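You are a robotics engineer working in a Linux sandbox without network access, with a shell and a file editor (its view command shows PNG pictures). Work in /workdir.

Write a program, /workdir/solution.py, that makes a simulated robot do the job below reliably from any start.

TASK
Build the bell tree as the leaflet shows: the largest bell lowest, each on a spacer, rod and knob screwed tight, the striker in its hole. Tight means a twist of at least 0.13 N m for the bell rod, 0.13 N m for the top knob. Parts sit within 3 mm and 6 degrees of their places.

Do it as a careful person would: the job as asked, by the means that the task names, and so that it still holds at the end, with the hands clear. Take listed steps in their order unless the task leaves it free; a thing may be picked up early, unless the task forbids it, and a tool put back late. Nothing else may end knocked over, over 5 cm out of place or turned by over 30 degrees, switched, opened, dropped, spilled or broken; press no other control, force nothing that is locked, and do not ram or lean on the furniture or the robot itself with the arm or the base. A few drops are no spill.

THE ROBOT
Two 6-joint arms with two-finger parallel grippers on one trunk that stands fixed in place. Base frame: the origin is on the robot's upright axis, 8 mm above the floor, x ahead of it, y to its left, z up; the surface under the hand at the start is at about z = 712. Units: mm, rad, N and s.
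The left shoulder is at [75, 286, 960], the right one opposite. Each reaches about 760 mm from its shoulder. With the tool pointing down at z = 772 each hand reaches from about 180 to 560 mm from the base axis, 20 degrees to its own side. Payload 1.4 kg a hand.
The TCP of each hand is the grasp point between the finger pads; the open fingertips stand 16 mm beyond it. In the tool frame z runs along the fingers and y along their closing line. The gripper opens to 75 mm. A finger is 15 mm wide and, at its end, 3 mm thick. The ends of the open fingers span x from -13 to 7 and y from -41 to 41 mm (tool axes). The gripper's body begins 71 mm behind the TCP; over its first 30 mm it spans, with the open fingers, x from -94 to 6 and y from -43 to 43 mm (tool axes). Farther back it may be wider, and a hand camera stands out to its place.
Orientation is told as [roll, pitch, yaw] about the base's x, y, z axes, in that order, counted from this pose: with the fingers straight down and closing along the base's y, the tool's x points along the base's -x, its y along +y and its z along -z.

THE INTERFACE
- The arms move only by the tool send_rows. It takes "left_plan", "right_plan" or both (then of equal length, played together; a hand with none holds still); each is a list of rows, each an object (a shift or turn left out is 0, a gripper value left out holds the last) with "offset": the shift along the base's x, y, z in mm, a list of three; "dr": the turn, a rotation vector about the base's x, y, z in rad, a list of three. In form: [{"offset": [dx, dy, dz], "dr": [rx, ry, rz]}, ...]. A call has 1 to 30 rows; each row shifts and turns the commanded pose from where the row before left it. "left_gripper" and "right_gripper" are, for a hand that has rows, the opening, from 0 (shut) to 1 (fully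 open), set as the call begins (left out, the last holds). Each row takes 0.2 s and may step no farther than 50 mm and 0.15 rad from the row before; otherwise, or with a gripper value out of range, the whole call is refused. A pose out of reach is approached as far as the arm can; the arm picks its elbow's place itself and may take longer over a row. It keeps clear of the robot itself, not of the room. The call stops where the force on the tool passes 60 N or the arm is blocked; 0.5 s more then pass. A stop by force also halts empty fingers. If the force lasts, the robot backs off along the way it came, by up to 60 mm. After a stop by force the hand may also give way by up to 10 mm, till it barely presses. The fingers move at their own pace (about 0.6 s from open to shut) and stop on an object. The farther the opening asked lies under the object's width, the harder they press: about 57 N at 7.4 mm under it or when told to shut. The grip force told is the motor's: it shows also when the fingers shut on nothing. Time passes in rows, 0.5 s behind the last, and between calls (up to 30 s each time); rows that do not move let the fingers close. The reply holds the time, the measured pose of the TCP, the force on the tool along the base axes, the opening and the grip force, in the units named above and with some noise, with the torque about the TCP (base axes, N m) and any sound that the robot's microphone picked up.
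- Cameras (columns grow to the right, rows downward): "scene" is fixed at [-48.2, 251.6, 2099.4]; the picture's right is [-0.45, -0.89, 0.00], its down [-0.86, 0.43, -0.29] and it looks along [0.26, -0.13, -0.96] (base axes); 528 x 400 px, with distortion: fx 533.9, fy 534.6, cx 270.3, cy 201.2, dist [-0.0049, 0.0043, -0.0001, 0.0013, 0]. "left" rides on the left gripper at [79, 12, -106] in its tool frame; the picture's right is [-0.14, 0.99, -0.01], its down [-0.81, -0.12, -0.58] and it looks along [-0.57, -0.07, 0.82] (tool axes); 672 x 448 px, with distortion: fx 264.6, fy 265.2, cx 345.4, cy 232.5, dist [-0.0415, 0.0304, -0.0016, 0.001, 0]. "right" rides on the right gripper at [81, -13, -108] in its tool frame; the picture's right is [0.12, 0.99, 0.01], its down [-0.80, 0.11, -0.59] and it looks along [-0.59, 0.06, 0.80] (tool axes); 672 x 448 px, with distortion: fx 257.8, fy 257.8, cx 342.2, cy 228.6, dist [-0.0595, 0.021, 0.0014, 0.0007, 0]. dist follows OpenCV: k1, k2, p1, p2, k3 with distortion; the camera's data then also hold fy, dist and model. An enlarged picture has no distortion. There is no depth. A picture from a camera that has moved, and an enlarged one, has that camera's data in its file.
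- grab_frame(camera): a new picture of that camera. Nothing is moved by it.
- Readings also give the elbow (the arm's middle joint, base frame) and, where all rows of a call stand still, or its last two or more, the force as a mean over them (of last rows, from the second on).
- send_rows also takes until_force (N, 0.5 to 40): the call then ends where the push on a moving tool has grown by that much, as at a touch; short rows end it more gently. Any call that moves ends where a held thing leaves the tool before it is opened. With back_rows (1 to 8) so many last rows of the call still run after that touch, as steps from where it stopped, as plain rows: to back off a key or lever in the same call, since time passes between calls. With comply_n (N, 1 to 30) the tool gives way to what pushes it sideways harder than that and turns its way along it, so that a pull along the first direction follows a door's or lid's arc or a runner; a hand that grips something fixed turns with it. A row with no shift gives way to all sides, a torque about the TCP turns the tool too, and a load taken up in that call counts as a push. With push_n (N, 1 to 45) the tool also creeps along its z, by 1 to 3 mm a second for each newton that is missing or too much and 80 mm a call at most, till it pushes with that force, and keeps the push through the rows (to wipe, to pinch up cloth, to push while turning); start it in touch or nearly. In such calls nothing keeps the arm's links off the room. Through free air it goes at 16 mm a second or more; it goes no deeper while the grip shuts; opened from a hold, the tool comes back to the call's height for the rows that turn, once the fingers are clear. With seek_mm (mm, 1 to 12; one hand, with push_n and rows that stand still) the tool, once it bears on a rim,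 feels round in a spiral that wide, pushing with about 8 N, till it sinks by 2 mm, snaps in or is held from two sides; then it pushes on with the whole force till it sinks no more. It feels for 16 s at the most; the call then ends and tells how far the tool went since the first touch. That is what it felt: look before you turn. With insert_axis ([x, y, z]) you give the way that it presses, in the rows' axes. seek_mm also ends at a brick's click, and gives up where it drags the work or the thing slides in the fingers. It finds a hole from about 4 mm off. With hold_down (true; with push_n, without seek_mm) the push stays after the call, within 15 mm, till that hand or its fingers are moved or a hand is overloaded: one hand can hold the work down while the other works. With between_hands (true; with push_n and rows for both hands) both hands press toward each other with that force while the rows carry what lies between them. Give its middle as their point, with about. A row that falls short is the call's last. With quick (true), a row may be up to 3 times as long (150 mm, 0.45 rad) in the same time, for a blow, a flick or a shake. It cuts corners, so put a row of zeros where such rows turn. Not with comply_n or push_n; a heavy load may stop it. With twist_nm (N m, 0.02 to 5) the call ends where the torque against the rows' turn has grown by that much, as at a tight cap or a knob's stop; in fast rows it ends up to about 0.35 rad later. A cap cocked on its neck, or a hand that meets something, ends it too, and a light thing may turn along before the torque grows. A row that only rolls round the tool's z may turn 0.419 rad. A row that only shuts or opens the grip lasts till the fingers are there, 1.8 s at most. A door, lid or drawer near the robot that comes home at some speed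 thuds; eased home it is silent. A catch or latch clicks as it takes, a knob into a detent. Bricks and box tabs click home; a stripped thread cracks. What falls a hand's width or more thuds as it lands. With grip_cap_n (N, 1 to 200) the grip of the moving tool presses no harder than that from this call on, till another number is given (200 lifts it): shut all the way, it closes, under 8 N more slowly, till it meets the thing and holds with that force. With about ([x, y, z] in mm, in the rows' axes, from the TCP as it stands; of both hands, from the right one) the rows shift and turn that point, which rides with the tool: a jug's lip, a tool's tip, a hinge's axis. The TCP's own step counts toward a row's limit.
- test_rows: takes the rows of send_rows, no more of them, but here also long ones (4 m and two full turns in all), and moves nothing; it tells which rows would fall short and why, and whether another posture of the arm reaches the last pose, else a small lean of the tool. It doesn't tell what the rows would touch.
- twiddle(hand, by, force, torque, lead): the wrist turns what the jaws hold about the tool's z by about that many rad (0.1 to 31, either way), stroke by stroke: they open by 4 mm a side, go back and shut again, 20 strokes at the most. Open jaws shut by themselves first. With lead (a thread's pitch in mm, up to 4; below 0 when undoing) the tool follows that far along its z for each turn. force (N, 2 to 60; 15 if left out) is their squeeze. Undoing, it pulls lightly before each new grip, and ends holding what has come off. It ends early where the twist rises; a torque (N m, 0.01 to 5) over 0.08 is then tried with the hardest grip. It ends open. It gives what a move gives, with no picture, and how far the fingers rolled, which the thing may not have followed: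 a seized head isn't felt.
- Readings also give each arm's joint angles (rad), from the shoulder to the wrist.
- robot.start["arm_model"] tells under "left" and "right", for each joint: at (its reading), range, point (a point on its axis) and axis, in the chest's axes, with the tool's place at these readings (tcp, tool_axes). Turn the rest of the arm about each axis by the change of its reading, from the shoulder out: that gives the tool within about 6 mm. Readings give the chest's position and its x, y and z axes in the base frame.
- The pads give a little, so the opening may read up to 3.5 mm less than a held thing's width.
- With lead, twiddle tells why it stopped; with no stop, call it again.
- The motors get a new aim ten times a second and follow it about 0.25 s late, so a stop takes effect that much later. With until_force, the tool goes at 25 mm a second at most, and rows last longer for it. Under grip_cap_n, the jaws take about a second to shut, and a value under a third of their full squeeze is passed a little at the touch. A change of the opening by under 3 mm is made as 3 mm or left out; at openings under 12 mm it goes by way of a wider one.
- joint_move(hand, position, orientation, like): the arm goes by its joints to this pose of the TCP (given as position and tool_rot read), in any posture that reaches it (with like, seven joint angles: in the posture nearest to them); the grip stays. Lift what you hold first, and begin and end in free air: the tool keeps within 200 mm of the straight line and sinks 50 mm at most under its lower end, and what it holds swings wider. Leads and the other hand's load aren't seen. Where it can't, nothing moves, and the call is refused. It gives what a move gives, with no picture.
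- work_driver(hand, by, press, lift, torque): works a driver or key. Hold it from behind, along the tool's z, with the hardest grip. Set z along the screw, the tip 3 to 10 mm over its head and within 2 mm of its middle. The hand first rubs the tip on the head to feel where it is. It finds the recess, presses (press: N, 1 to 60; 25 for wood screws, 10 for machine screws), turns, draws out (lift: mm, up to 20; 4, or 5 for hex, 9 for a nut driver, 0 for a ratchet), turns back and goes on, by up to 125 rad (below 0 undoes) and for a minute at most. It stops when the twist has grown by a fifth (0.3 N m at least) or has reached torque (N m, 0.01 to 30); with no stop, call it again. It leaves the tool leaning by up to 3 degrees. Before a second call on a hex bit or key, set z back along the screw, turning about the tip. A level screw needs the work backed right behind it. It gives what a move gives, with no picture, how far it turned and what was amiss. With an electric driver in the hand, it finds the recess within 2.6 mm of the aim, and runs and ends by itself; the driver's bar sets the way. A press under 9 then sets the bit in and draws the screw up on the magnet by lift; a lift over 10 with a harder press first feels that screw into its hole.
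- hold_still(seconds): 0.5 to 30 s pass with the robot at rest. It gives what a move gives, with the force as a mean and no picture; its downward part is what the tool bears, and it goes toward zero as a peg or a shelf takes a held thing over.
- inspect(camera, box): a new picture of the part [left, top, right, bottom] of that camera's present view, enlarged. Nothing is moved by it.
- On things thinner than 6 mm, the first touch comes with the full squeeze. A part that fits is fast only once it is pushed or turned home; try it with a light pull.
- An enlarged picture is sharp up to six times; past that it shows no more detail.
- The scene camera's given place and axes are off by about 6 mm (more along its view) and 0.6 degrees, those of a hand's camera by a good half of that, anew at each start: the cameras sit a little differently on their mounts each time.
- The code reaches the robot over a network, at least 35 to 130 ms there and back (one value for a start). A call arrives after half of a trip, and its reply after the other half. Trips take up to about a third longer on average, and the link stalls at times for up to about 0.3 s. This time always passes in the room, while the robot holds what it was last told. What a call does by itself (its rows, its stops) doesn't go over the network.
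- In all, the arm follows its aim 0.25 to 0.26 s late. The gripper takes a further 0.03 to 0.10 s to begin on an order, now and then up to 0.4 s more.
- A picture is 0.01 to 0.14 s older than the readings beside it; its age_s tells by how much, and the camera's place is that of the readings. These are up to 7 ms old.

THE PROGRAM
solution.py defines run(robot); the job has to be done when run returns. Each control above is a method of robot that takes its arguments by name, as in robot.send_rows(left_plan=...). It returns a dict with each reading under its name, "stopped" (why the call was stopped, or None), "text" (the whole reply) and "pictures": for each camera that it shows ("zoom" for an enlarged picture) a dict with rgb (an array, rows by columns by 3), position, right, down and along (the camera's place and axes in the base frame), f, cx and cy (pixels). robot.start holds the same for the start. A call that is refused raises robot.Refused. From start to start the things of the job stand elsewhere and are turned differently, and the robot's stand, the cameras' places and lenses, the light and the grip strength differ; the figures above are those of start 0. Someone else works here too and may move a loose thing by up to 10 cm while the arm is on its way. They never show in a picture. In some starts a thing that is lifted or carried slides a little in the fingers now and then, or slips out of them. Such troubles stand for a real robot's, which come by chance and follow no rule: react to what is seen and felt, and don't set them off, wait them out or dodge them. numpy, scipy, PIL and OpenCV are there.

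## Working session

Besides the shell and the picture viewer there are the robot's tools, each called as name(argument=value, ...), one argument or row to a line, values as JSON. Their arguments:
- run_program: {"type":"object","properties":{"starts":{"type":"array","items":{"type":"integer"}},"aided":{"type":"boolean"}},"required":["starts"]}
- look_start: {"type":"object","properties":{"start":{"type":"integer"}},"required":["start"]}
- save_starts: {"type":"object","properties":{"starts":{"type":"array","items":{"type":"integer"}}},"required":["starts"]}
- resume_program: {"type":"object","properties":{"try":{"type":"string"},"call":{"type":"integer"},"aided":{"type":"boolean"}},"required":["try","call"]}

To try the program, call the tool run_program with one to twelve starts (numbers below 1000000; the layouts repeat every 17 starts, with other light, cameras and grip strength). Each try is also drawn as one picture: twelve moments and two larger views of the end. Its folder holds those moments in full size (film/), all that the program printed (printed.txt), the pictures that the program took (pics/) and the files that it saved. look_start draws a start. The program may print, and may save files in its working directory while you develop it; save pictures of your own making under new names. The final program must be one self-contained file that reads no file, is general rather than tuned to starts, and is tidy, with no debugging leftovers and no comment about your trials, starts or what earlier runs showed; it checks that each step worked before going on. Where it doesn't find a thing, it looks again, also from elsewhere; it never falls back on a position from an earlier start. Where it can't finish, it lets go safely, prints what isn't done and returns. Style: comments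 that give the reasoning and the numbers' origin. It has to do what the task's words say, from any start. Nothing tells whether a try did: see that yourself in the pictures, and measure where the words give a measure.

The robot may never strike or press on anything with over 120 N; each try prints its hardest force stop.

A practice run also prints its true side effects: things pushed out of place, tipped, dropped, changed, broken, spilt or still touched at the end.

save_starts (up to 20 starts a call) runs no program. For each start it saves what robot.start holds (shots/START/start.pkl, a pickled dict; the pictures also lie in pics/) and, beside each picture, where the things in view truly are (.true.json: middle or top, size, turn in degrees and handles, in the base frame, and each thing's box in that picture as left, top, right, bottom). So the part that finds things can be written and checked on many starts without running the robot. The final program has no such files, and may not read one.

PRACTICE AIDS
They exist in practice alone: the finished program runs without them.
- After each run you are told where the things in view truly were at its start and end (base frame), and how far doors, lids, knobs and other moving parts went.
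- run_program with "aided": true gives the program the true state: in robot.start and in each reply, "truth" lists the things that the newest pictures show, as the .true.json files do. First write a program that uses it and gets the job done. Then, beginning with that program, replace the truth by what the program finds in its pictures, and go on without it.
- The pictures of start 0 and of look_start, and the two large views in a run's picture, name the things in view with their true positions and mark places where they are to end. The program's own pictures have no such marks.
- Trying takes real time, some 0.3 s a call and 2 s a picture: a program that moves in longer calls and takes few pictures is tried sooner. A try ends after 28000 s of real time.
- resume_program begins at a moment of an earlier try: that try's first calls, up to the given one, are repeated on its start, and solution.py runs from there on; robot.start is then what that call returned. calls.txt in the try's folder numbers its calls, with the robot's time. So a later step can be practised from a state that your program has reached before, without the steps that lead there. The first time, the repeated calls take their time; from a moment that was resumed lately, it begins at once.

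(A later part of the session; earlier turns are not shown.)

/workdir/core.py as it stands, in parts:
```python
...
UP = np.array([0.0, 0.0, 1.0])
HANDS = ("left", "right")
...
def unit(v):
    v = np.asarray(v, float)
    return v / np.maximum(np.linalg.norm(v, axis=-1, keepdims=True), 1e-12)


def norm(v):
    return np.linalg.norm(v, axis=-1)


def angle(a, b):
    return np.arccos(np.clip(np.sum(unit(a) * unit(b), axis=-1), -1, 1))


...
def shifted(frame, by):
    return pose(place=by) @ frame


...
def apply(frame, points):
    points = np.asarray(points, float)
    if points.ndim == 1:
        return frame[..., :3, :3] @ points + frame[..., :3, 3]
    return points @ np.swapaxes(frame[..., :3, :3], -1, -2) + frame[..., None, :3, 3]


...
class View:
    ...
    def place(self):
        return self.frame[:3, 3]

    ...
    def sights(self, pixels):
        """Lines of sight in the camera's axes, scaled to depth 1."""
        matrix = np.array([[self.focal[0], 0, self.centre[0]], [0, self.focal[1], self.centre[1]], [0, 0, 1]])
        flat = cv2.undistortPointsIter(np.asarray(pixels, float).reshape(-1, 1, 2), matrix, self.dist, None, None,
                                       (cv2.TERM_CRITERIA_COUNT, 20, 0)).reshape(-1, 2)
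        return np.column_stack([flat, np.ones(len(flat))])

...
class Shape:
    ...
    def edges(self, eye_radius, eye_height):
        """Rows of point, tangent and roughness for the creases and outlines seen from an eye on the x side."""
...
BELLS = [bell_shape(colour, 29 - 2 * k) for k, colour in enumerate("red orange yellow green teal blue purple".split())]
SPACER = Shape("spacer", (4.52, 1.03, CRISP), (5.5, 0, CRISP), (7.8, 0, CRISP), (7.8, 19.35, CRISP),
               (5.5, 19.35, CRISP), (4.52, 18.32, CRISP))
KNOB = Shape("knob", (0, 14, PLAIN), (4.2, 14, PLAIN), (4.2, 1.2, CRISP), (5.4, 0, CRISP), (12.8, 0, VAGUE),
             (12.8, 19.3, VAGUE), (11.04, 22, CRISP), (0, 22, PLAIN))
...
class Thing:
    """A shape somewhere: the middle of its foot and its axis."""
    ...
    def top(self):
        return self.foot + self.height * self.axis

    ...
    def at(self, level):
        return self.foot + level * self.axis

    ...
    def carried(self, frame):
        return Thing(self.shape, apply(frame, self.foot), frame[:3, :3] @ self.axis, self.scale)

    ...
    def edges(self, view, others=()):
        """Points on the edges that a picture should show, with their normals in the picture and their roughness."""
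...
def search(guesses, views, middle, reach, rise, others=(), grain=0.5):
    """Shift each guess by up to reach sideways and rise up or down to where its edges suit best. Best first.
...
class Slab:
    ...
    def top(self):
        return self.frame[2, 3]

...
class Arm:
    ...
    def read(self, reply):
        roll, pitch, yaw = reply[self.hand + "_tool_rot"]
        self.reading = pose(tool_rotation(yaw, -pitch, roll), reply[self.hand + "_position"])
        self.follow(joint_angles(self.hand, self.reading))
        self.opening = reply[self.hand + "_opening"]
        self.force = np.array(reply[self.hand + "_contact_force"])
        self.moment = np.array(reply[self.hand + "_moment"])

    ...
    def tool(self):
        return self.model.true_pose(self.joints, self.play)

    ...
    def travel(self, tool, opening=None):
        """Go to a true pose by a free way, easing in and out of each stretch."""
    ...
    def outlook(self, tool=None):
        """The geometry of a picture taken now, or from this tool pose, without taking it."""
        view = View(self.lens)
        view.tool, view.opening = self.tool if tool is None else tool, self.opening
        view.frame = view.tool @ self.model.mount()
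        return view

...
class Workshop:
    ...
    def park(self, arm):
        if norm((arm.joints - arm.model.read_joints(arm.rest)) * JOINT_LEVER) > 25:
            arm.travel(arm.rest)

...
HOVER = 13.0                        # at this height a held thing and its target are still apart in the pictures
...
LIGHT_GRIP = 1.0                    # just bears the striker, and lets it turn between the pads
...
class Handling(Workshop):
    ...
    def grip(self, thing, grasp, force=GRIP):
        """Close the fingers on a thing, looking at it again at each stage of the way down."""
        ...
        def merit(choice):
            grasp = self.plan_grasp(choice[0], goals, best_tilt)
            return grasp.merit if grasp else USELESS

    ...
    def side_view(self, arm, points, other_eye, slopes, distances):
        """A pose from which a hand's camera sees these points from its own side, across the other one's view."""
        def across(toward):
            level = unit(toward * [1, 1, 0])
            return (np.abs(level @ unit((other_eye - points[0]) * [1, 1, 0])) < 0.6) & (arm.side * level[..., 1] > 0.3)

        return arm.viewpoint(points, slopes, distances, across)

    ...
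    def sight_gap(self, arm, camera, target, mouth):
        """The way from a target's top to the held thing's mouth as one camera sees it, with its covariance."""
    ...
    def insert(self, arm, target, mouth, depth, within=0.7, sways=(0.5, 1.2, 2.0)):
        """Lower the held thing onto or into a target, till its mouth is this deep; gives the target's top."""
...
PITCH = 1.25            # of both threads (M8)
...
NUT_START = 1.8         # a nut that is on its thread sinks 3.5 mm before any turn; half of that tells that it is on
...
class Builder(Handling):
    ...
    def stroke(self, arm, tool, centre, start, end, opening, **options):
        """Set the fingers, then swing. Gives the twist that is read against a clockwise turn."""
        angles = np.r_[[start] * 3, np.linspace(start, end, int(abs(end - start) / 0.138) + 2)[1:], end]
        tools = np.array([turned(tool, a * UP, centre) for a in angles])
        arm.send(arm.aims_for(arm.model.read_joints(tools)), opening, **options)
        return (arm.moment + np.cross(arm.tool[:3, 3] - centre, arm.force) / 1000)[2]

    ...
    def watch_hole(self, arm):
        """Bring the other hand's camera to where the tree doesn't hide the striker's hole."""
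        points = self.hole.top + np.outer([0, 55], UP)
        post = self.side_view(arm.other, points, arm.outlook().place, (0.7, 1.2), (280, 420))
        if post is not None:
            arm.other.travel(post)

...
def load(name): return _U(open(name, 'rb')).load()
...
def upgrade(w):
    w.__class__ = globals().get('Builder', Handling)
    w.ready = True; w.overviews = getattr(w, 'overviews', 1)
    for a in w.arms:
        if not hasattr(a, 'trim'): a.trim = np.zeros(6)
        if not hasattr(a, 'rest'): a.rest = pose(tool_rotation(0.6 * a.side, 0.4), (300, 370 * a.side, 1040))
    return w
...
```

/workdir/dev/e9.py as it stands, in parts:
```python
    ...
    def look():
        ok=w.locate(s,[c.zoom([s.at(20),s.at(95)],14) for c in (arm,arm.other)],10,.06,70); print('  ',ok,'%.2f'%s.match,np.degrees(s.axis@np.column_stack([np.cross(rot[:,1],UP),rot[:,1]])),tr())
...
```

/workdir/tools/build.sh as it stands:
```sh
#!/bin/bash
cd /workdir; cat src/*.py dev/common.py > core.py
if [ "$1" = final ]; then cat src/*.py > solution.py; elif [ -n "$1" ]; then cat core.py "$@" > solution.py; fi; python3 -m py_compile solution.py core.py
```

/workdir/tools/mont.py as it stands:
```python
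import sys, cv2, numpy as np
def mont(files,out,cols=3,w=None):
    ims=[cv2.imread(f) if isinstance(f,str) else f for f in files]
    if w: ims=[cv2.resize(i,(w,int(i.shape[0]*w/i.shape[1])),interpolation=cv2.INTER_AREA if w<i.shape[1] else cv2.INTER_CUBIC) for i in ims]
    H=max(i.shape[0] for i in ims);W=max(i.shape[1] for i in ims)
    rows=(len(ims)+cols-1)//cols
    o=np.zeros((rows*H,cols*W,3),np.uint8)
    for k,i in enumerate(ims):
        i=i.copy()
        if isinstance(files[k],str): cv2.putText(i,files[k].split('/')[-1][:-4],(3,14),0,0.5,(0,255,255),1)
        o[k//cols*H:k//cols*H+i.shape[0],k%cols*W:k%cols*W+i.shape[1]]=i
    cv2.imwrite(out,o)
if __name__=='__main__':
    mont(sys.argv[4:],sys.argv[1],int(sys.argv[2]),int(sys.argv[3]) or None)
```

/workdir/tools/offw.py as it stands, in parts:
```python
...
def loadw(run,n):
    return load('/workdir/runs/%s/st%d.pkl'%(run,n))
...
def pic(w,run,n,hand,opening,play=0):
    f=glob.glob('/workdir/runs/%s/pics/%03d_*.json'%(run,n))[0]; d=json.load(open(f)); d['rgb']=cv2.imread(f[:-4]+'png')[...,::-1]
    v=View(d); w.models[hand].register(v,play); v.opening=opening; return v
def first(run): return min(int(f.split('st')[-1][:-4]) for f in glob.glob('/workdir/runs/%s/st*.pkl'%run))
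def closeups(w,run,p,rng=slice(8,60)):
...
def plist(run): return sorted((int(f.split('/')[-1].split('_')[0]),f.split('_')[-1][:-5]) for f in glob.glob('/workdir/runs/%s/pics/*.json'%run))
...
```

View /workdir/my/m.png

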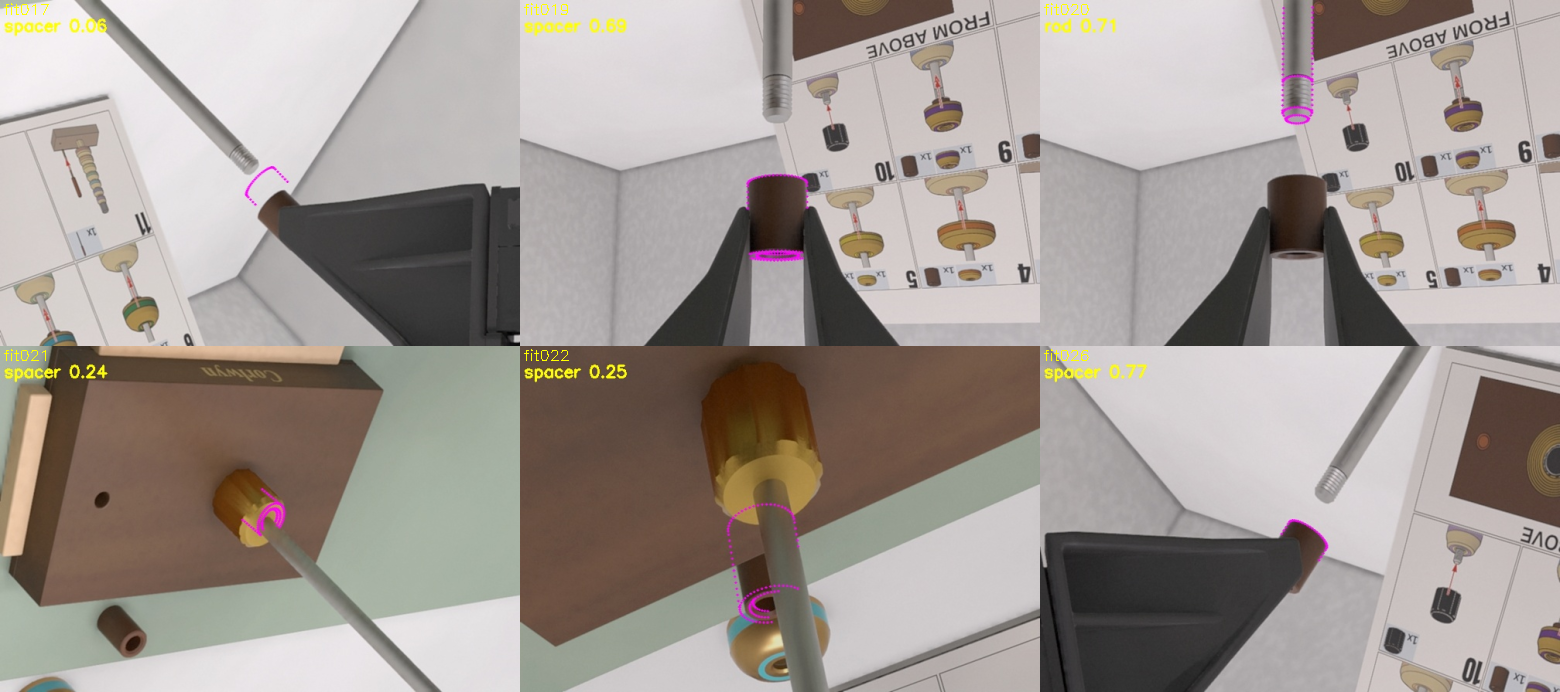

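```bash
cd /workdir
python3 - <<'E'
import re,glob,numpy as np
out={}
for f in glob.glob('runs/04[0-8]_start*/printed.txt')+glob.glob('runs/05[34]_start*/printed.txt'):
    g=None
    for l in open(f):
        m=re.match(r'#\d+ grip (\w+)',l)
        if m: g=m.group(1); g=g if g in('rod','spacer','knob','strike') else 'bell'
        m=re.match(r'   in \[(.*)\]',l)
        if m: v=np.array(m.group(1).split(),float); out.setdefault(g,[]).append(np.hypot(*v[:2]))
for k,v in out.items(): print(k,len(v),np.sort(v)[-8:].round(1))
E
ls dev; cat tools/off.py | head -20
```

```text
strike 27 [1.2 1.2 1.2 1.3 1.6 2.1 2.3 3.3]
rod 27 [1.2 1.2 1.4 1.5 1.5 1.7 1.7 1.8]
spacer 170 [1.7 2.  2.2 2.2 2.3 2.7 3.6 6.4]
bell 168 [1.4 1.5 1.5 1.5 1.6 1.8 1.8 1.9]
knob 24 [0.6 0.6 0.7 0.8 0.8 0.8 0.9 1.3]
_cfg.py
common.py
e1.py
e10.py
e11.py
e12.py
e13.py
e14.py
e15.py
e16.py
e17.py
e2.py
e3.py
e4.py
e5.py
e6.py
e7.py
e8.py
e9.py
full.py
res.py
import sys,pickle,glob,time,os; sys.path[:0]=['/workdir','/workdir/tools']
os.system('/workdir/tools/build.sh')
from core import *
import core; core._k[0]=-1
from stats import things
from mont import mont
np.set_printoptions(precision=2,suppress=True,linewidth=200)
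```

```bash
cd /workdir && cp -r src my/src_054 && cat > tools/ed.py <<'E'
def sub(f,*pairs):
    p='/workdir/src/%s.py'%f; s=open(p).read()
    for a,b in zip(pairs[::2],pairs[1::2]):
        assert s.count(a)==1,(f,a,s.count(a)); s=s.replace(a,b)
    open(p,'w').write(s)
E
python3 - <<'E'
import sys; sys.path.insert(0,'tools')
from ed import sub
sub('i_build','''        arm.load, arm.trim, start, friction = None, np.zeros(6), 0.0, 0.0
        while travel > 0:
            # If the twist is still missing near the end, the pads are slipping: the last strokes grip harder.
            felt = self.stroke(arm, tool, centre, start, low, 0, grip_cap_n=grip if travel > 1 else 1.5 * grip)
            advance = self.scale * PITCH * (start - low) / (2 * np.pi)
''','''        # On a tight nut the pads ride over its ribs, and between these the twist falls to almost nothing. It is read
        # only at a stroke's end, so the ends are spread over the way from one rib to the next.
        ends = itertools.cycle(low + min(RIB_ANGLE, high - low - 0.1) * np.array([0, 0.4, 0.8, 0.2, 0.6]))
        arm.load, arm.trim, start, friction = None, np.zeros(6), 0.0, 0.0
        while travel > 0:
            end = next(ends)
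            # If the twist is still missing near the end, the pads are slipping: the last strokes grip harder.
            felt = self.stroke(arm, tool, centre, start, end, 0, grip_cap_n=grip if travel > 1 else 1.5 * grip)
            advance = self.scale * PITCH * (start - end) / (2 * np.pi)
''','''                self.stroke(arm, tool, centre, low, low + 0.25, opening)
                friction = self.stroke(arm, tool, centre, low + 0.25, low, opening)''',
'''                back = min(end + 0.25, high)
                self.stroke(arm, tool, centre, end, back, opening)
                friction = self.stroke(arm, tool, centre, back, end, opening)''',
'''            self.stroke(arm, tool, centre, low, high, opening)''','''            self.stroke(arm, tool, centre, end, high, opening)''',
'''BELL_MOUTH = ''','''RIB_ANGLE = np.pi / 6   # the knob and the rod's foot have twelve ribs
BELL_MOUTH = ''',
'''        self.insert(arm, target, 0, NUT_START)
''','''        self.insert(arm, target, 0, NUT_START)
        self.park(arm.other)
''',
'''    def watch_hole(self, arm):
        """Bring the other hand's camera to where the tree doesn't hide the striker's hole."""
        points = self.hole.top + np.outer([0, 55], UP)
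        post = self.side_view(arm.other, points, arm.outlook().place, (0.7, 1.2), (280, 420))
        if post is not None:
            arm.other.travel(post)

''','',
'''            self.watch_hole(arm)
''','''            self.watch(arm, self.hole)      # from the other hand's resting place the tree may hide the hole
''',
'''self.watch_hole(self.grip(striker, grasp, LIGHT_GRIP))''','''self.watch(self.grip(striker, grasp, LIGHT_GRIP), self.hole)''')
sub('h_hands','''    def sight_load(self, arm, view, mouth):''','''    def watch(self, arm, target):
        """Bring the other hand's camera close, to where nothing hides a target's top and what is held over it."""
        points = target.top + np.outer([0, 55 if target is self.hole else HOVER], UP)
        post = self.side_view(arm.other, points, arm.outlook().place, (0.7, 1.2), (280, 420))
        if post is not None:
            arm.other.travel(post)

    def sight_load(self, arm, view, mouth):''',
'''view.hand == arm.hand
        for reach''','''view.hand == arm.hand
        if not (own_camera or expected.slender):
            # The two arms disagree by some millimetres, as much as shows of a small part beyond the fingers.
            # So the picture is first moved to match; only then do the fingers hide the right edges.
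            miss = search([expected], [view], expected.foot, 10, 0, [arm])[0].foot - expected.foot
            view.frame, view.tool = shifted(view.frame, -miss), shifted(view.tool, -miss)
        for reach''',
'''            gaps = [gap for gap in [self.sight_gap(arm, camera, target, mouth) for camera in (arm.other, arm)] if gap]
            held = arm.load.carried(arm.tool)
            gaps.append((held.at(mouth) - top, doubt + 0.8 ** 2 * np.eye(3)))       # a move adds the joints' play
''','''            sights = [self.sight_gap(arm, camera, target, mouth) for camera in (arm.other, arm)]
            held = arm.load.carried(arm.tool)
            known = held.at(mouth) - top, doubt + 0.8 ** 2 * np.eye(3)      # a move adds the joints' play
            gaps = [known, *filter(None, sights)]
''',
'''            if len(gaps) > 1 and norm(gap[:2]) < 2.5 * within and angle(held.axis, UP) < 0.03:
                break
''','''            if all(sights) and norm(gap[:2]) < 2.5 * within and angle(held.axis, UP) < 0.03:
                break
            if not sights[0]:
                self.watch(arm, target)
''',
'''                if apply(arm.tool, arm.load.at(mouth))[2] < top[2] - depth:
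                    return top
''','''                off = apply(arm.tool, arm.load.at(mouth)) - top
                if norm(off[:2]) > ASTRAY:
                    break
                if off[2] < -depth:
                    return top
''',
'''GRIP = 30.0 ''','''ASTRAY = 3.2                        # pushed farther aside than the chamfers reach, a part has slid off its target
GRIP = 30.0 ''')
E
cat > tools/t_sight.py <<'E'
from offw import *
import re
# replay the other camera's sightings of held spacers from saved pictures
for run in sys.argv[1:]:
    sts=sorted(int(f.split('st')[-1][:-4]) for f in glob.glob('/workdir/runs/%s/st*.pkl'%run))
    L=open('/workdir/runs/%s/printed.txt'%run).read()
    out=[]
    for m in re.finditer(r'#(\d+) grip (spacer|knob|purple).* (left|right) merit.*\n(?:  look.*\n)*  held (\S+) \[(.*)\]\n    [lr] (\S+) (\S+) (None|\[[^\]]*\])',L):
        n=int(m.group(1)); w=loadw(run,max(s for s in sts if s<=n)); upgrade(w)
        arm=w.arms[HANDS.index(m.group(3))]; shape={'spacer':SPACER,'knob':KNOB,'purple':BELLS[-1]}[m.group(2)]
        zs=[k for k,t in plist(run) if k>n and t=='zoom']; k=next(a for a,b in zip(zs,zs[1:]) if b==a+1)
        arm.opening=float(m.group(4))+2*shape.radius*w.scale
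        own=pic(w,run,k+1,arm.hand,arm.opening); arm.joints=own.joints
        arm.load=Thing(shape,np.array(m.group(5).split(),float),arm.tool[2,:3],w.scale)
        v=pic(w,run,k,arm.other.hand,30); arm.other.joints=v.joints; p=v.place.copy(); arm.other.zoom=lambda *a: v
        with contextlib.redirect_stdout(None): r=w.sight_gap(arm,arm.other,w.tree[0],BELL_MOUTH*w.scale*(shape in BELLS))
        old=np.array(m.group(8)[1:-1].split(),float) if m.group(8)!='None' else None
        out.append('%s %s/%s>%.2f/%.2f s%.0f %s'%(m.group(2)[0],m.group(6),m.group(7),*[t.match for t,_ in w._last[-2:]],norm(v.place-p),'NONE' if r is None else r[0].round(1) if old is None else 'd%.1f'%norm(np.cross(r[0]-old,unit(p-w.tree[0].top)))))
    print(run,' | '.join(out),flush=True)
E
python3 tools/t_sight.py 054_start137 053_start123 054_start136 041_start108 043_start106 054_start140
```

```text
054_start137 s 0.06/0.08>0.74/0.80 s10 [ 3.  -4.5 16.4] | s 0.77/0.77>0.75/0.77 s3 d0.1 | s 0.76/0.78>0.77/0.77 s2 d2.3 | s 0.76/0.77>0.75/0.78 s3 d3.1 | s 0.75/0.78>0.75/0.77 s1 d0.1 | s 0.78/0.79>0.71/0.77 s6 d3.3 | s 0.44/0.47>0.00/0.00 s14 NONE | s 0.08/0.10>0.30/0.51 s10 NONE | p 0.41/0.60>0.21/0.11 s3 NONE | k 0.67/0.53>0.48/0.49 s8 d6.2
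053_start123 s 0.74/0.76>0.75/0.76 s5 d0.1 | s 0.76/0.76>0.75/0.77 s3 d1.6 | s 0.53/0.78>0.63/0.76 s9 d2.5 | s 0.66/0.77>0.76/0.78 s2 d1.9 | s 0.74/0.76>0.76/0.77 s5 d3.3 | s 0.73/0.75>0.77/0.76 s6 d1.1 | s 0.20/0.23>0.00/0.00 s14 NONE | s 0.40/0.40>0.58/0.55 s4 [-0.5 -4.  17.7] | p 0.76/0.48>0.16/0.33 s4 NONE | k 0.65/0.57>0.00/0.00 s14 NONE
054_start136 s 0.67/0.64>0.75/0.64 s4 d0.1 | s 0.64/0.64>0.70/0.64 s6 d0.6 | s 0.60/0.65>0.74/0.64 s3 d0.3 | s 0.66/0.74>0.00/0.00 s14 NONE | s 0.72/0.66>0.00/0.00 s14 NONE | s 0.75/0.61>0.77/0.65 s4 d1.5 | s 0.66/0.56>0.75/0.58 s2 d0.7 | p 0.79/0.49>0.69/0.52 s2 d2.3 | k 0.66/0.52>0.69/0.50 s2 d0.1
041_start108 s 0.62/0.74>0.65/0.74 s2 d0.1 | s 0.64/0.74>0.63/0.75 s6 d4.0 | s 0.63/0.74>0.59/0.74 s4 d1.4 | s 0.66/0.73>0.65/0.74 s2 d1.5 | s 0.66/0.72>0.59/0.73 s6 d0.9 | s 0.61/0.70>0.66/0.72 s2 d1.2 | s 0.61/0.63>0.62/0.66 s4 d1.8 | p 0.82/0.52>0.70/0.56 s1 d1.4 | k 0.75/0.56>0.00/0.00 s14 NONE
043_start106 s 0.76/0.78>0.77/0.78 s2 d0.0 | s 0.77/0.77>0.55/0.78 s4 d2.2 | s 0.74/0.77>0.67/0.77 s5 d2.3 | s 0.76/0.77>0.74/0.77 s3 d1.2 | s 0.76/0.77>0.76/0.77 s1 d2.0 | s 0.77/0.72>0.76/0.74 s3 d2.3 | s 0.38/0.46>0.68/0.69 s8 [-2.6  5.7 17.2] | p 0.80/0.52>0.00/0.00 s14 NONE | k 0.67/0.57>0.38/0.42 s10 NONE
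054_start140 s 0.67/0.70>0.71/0.70 s4 d0.2 | s 0.70/0.73>0.68/0.70 s2 d1.6 | s 0.69/0.73>0.71/0.73 s2 d1.8 | s 0.67/0.73>0.65/0.73 s4 d3.6 | s 0.60/0.72>0.65/0.73 s2 d2.0 | s 0.59/0.67>0.70/0.71 s3 d1.1 | s 0.64/0.64>0.40/0.40 s8 NONE | p 0.82/0.50>0.00/0.34 s14 NONE | k 0.70/0.54>0.40/0.32 s14 NONE
```

```bash
cd /workdir && ls runs/054_start136/pics/*.json | sed 's/.*\///;s/.json//' | sort -n | sed -n '85,125p' | tr '\n' ' '; echo; grep inspect runs/054_start136/calls.txt | sed -n '48,90p' | cut -d' ' -f1 | tr '\n' ' '; grep -c "inspect\|grab" runs/054_start136/calls.txt; ls runs/054_start136/pics/*.json | wc -l
```

```text
194_zoom 206_zoom 207_zoom 212_zoom 213_zoom 264_zoom 279_zoom 282_zoom 290_zoom 291_zoom 295_zoom 296_zoom 305_zoom 308_zoom 311_zoom 319_zoom 320_zoom 327_zoom 331_zoom 335_zoom 345_zoom 346_zoom 354_zoom 357_zoom 362_zoom 370_zoom 371_zoom 379_zoom 382_zoom 386_zoom 393_zoom 394_zoom 401_zoom 405_zoom 409_zoom 416_zoom 417_zoom 423_zoom 425_zoom 429_zoom 439_zoom 
153 157 159 163 174 175 179 180 223 237 240 248 249 253 254 262 265 268 275 276 283 287 290 300 301 309 311 316 324 325 333 335 339 346 347 354 357 361 368 369 375 377 381 376
379
```

```bash
cd /workdir && python3 - <<'E'
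s=open('tools/t_sight.py').read()
s=s.replace("    out=[]\n","    out=[]; cs=[int(l.split()[0]) for l in open('/workdir/runs/%s/calls.txt'%run) if 'inspect' in l or 'grab' in l]; P=dict(zip(cs,[k for k,_ in plist(run)[3:]]))\n")
s=s.replace("zs=[k for k,t in plist(run) if k>n and t=='zoom']; k=next(a for a,b in zip(zs,zs[1:]) if b==a+1)","zs=[k for k in cs if k>n]; k=P[next(a for a,b in zip(zs,zs[1:]) if b==a+1)]")
open('tools/t_sight.py','w').write(s)
E
python3 tools/t_sight.py 054_start137 053_start123 054_start136 041_start108 043_start106 054_start140
```

```text
054_start137 s 0.06/0.08>0.74/0.80 s10 [ 3.  -4.5 16.4] | s 0.77/0.77>0.75/0.77 s3 d0.1 | s 0.76/0.78>0.76/0.78 s2 d0.1 | s 0.76/0.77>0.76/0.77 s2 d0.0 | s 0.75/0.78>0.75/0.78 s2 d0.1 | s 0.78/0.79>0.78/0.79 s2 d0.0 | s 0.44/0.47>0.75/0.71 s9 [ 0.7 -3.6 15.2] | s 0.08/0.10>0.77/0.62 s8 [ 1.2 -3.6 14.8] | p 0.41/0.60>0.76/0.48 s8 d0.6 | k 0.67/0.53>0.81/0.52 s9 d0.2
053_start123 s 0.74/0.76>0.75/0.76 s5 d0.1 | s 0.76/0.76>0.74/0.76 s4 d0.0 | s 0.53/0.78>0.75/0.78 s6 d0.2 | s 0.66/0.77>0.74/0.77 s7 d0.0 | s 0.74/0.76>0.77/0.76 s5 d0.1 | s 0.73/0.75>0.77/0.75 s5 d0.0 | s 0.20/0.23>0.38/0.27 s5 NONE | s 0.40/0.40>0.58/0.55 s4 [-0.5 -4.  17.7] | p 0.76/0.48>0.75/0.48 s2 d0.1 | k 0.65/0.57>0.77/0.53 s3 d0.2
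054_start136 s 0.67/0.64>0.75/0.64 s4 d0.1 | s 0.64/0.64>0.74/0.64 s3 d0.2 | s 0.60/0.65>0.73/0.65 s3 d0.1 | s 0.66/0.74>0.72/0.74 s5 d0.1 | s 0.72/0.66>0.75/0.66 s5 d0.0 | s 0.75/0.61>0.78/0.61 s4 d0.0 | s 0.66/0.56>0.74/0.56 s3 d0.1 | p 0.79/0.49>0.80/0.49 s3 d0.0 | k 0.66/0.52>0.69/0.50 s2 d0.1
041_start108 s 0.62/0.74>0.65/0.74 s2 d0.1 | s 0.64/0.74>0.59/0.74 s3 d0.0 | s 0.63/0.74>0.64/0.74 s4 d0.3 | s 0.66/0.73>0.63/0.73 s3 d0.1 | s 0.66/0.72>0.66/0.72 s2 d0.0 | s 0.61/0.70>0.63/0.70 s3 d0.1 | s 0.61/0.63>0.64/0.64 s3 d0.1 | p 0.82/0.52>0.79/0.52 s1 d0.1 | k 0.75/0.56>0.74/0.56 s1 d0.1
043_start106 s 0.76/0.78>0.77/0.78 s2 d0.0 | s 0.77/0.77>0.77/0.77 s2 d0.0 | s 0.74/0.77>0.72/0.77 s3 d0.0 | s 0.76/0.77>0.75/0.77 s2 d0.0 | s 0.76/0.77>0.77/0.77 s2 d0.0 | s 0.77/0.72>0.78/0.72 s2 d0.0 | s 0.38/0.46>0.52/0.63 s1 [-2.6  1.7 14.1] | p 0.80/0.52>0.81/0.51 s2 d0.1 | k 0.67/0.57>0.78/0.50 s4 d0.6
054_start140 s 0.67/0.70>0.71/0.70 s4 d0.2 | s 0.70/0.73>0.69/0.73 s2 d0.2 | s 0.69/0.73>0.71/0.73 s2 d0.1 | s 0.67/0.73>0.67/0.73 s3 d0.2 | s 0.60/0.72>0.65/0.72 s2 d0.4 | s 0.59/0.67>0.70/0.67 s3 d0.2 | s 0.64/0.64>0.67/0.64 s3 d0.2 | p 0.82/0.50>0.84/0.50 s2 d0.0 | k 0.70/0.54>0.71/0.53 s3 d0.1
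```

```bash
cd /workdir && wc -l src/*.py && cat tools/build.sh && ls tools
```

```text
   170 src/a_geom.py
    77 src/b_view.py
   207 src/c_calib.py
   351 src/d_shape.py
   186 src/e_survey.py
   296 src/f_arm.py
   276 src/g_find.py
   365 src/h_hands.py
   295 src/i_build.py
  2223 total
#!/bin/bash
cd /workdir; cat src/*.py dev/common.py > core.py
if [ "$1" = final ]; then cat src/*.py > solution.py; elif [ -n "$1" ]; then cat core.py "$@" > solution.py; fi; python3 -m py_compile solution.py core.py
build.sh
design.py
ed.py
fit.py
k2.py
mont.py
off.py
offw.py
overview.py
p.py
prof.py
reach.py
res.sh
sfm.py
stats.py
sum.sh
t1.py
t2.py
t_a.py
t_b.py
t_c.py
t_cal.py
t_cross.py
t_dist.py
t_f.py
t_g.py
t_guard.py
t_guard2.py
t_h.py
t_i.py
t_j.py
t_k.py
t_l.py
t_m.py
t_ortho.py
t_plan.py
t_plan2.py
t_sight.py
t_strk.py
t_surv.py
```

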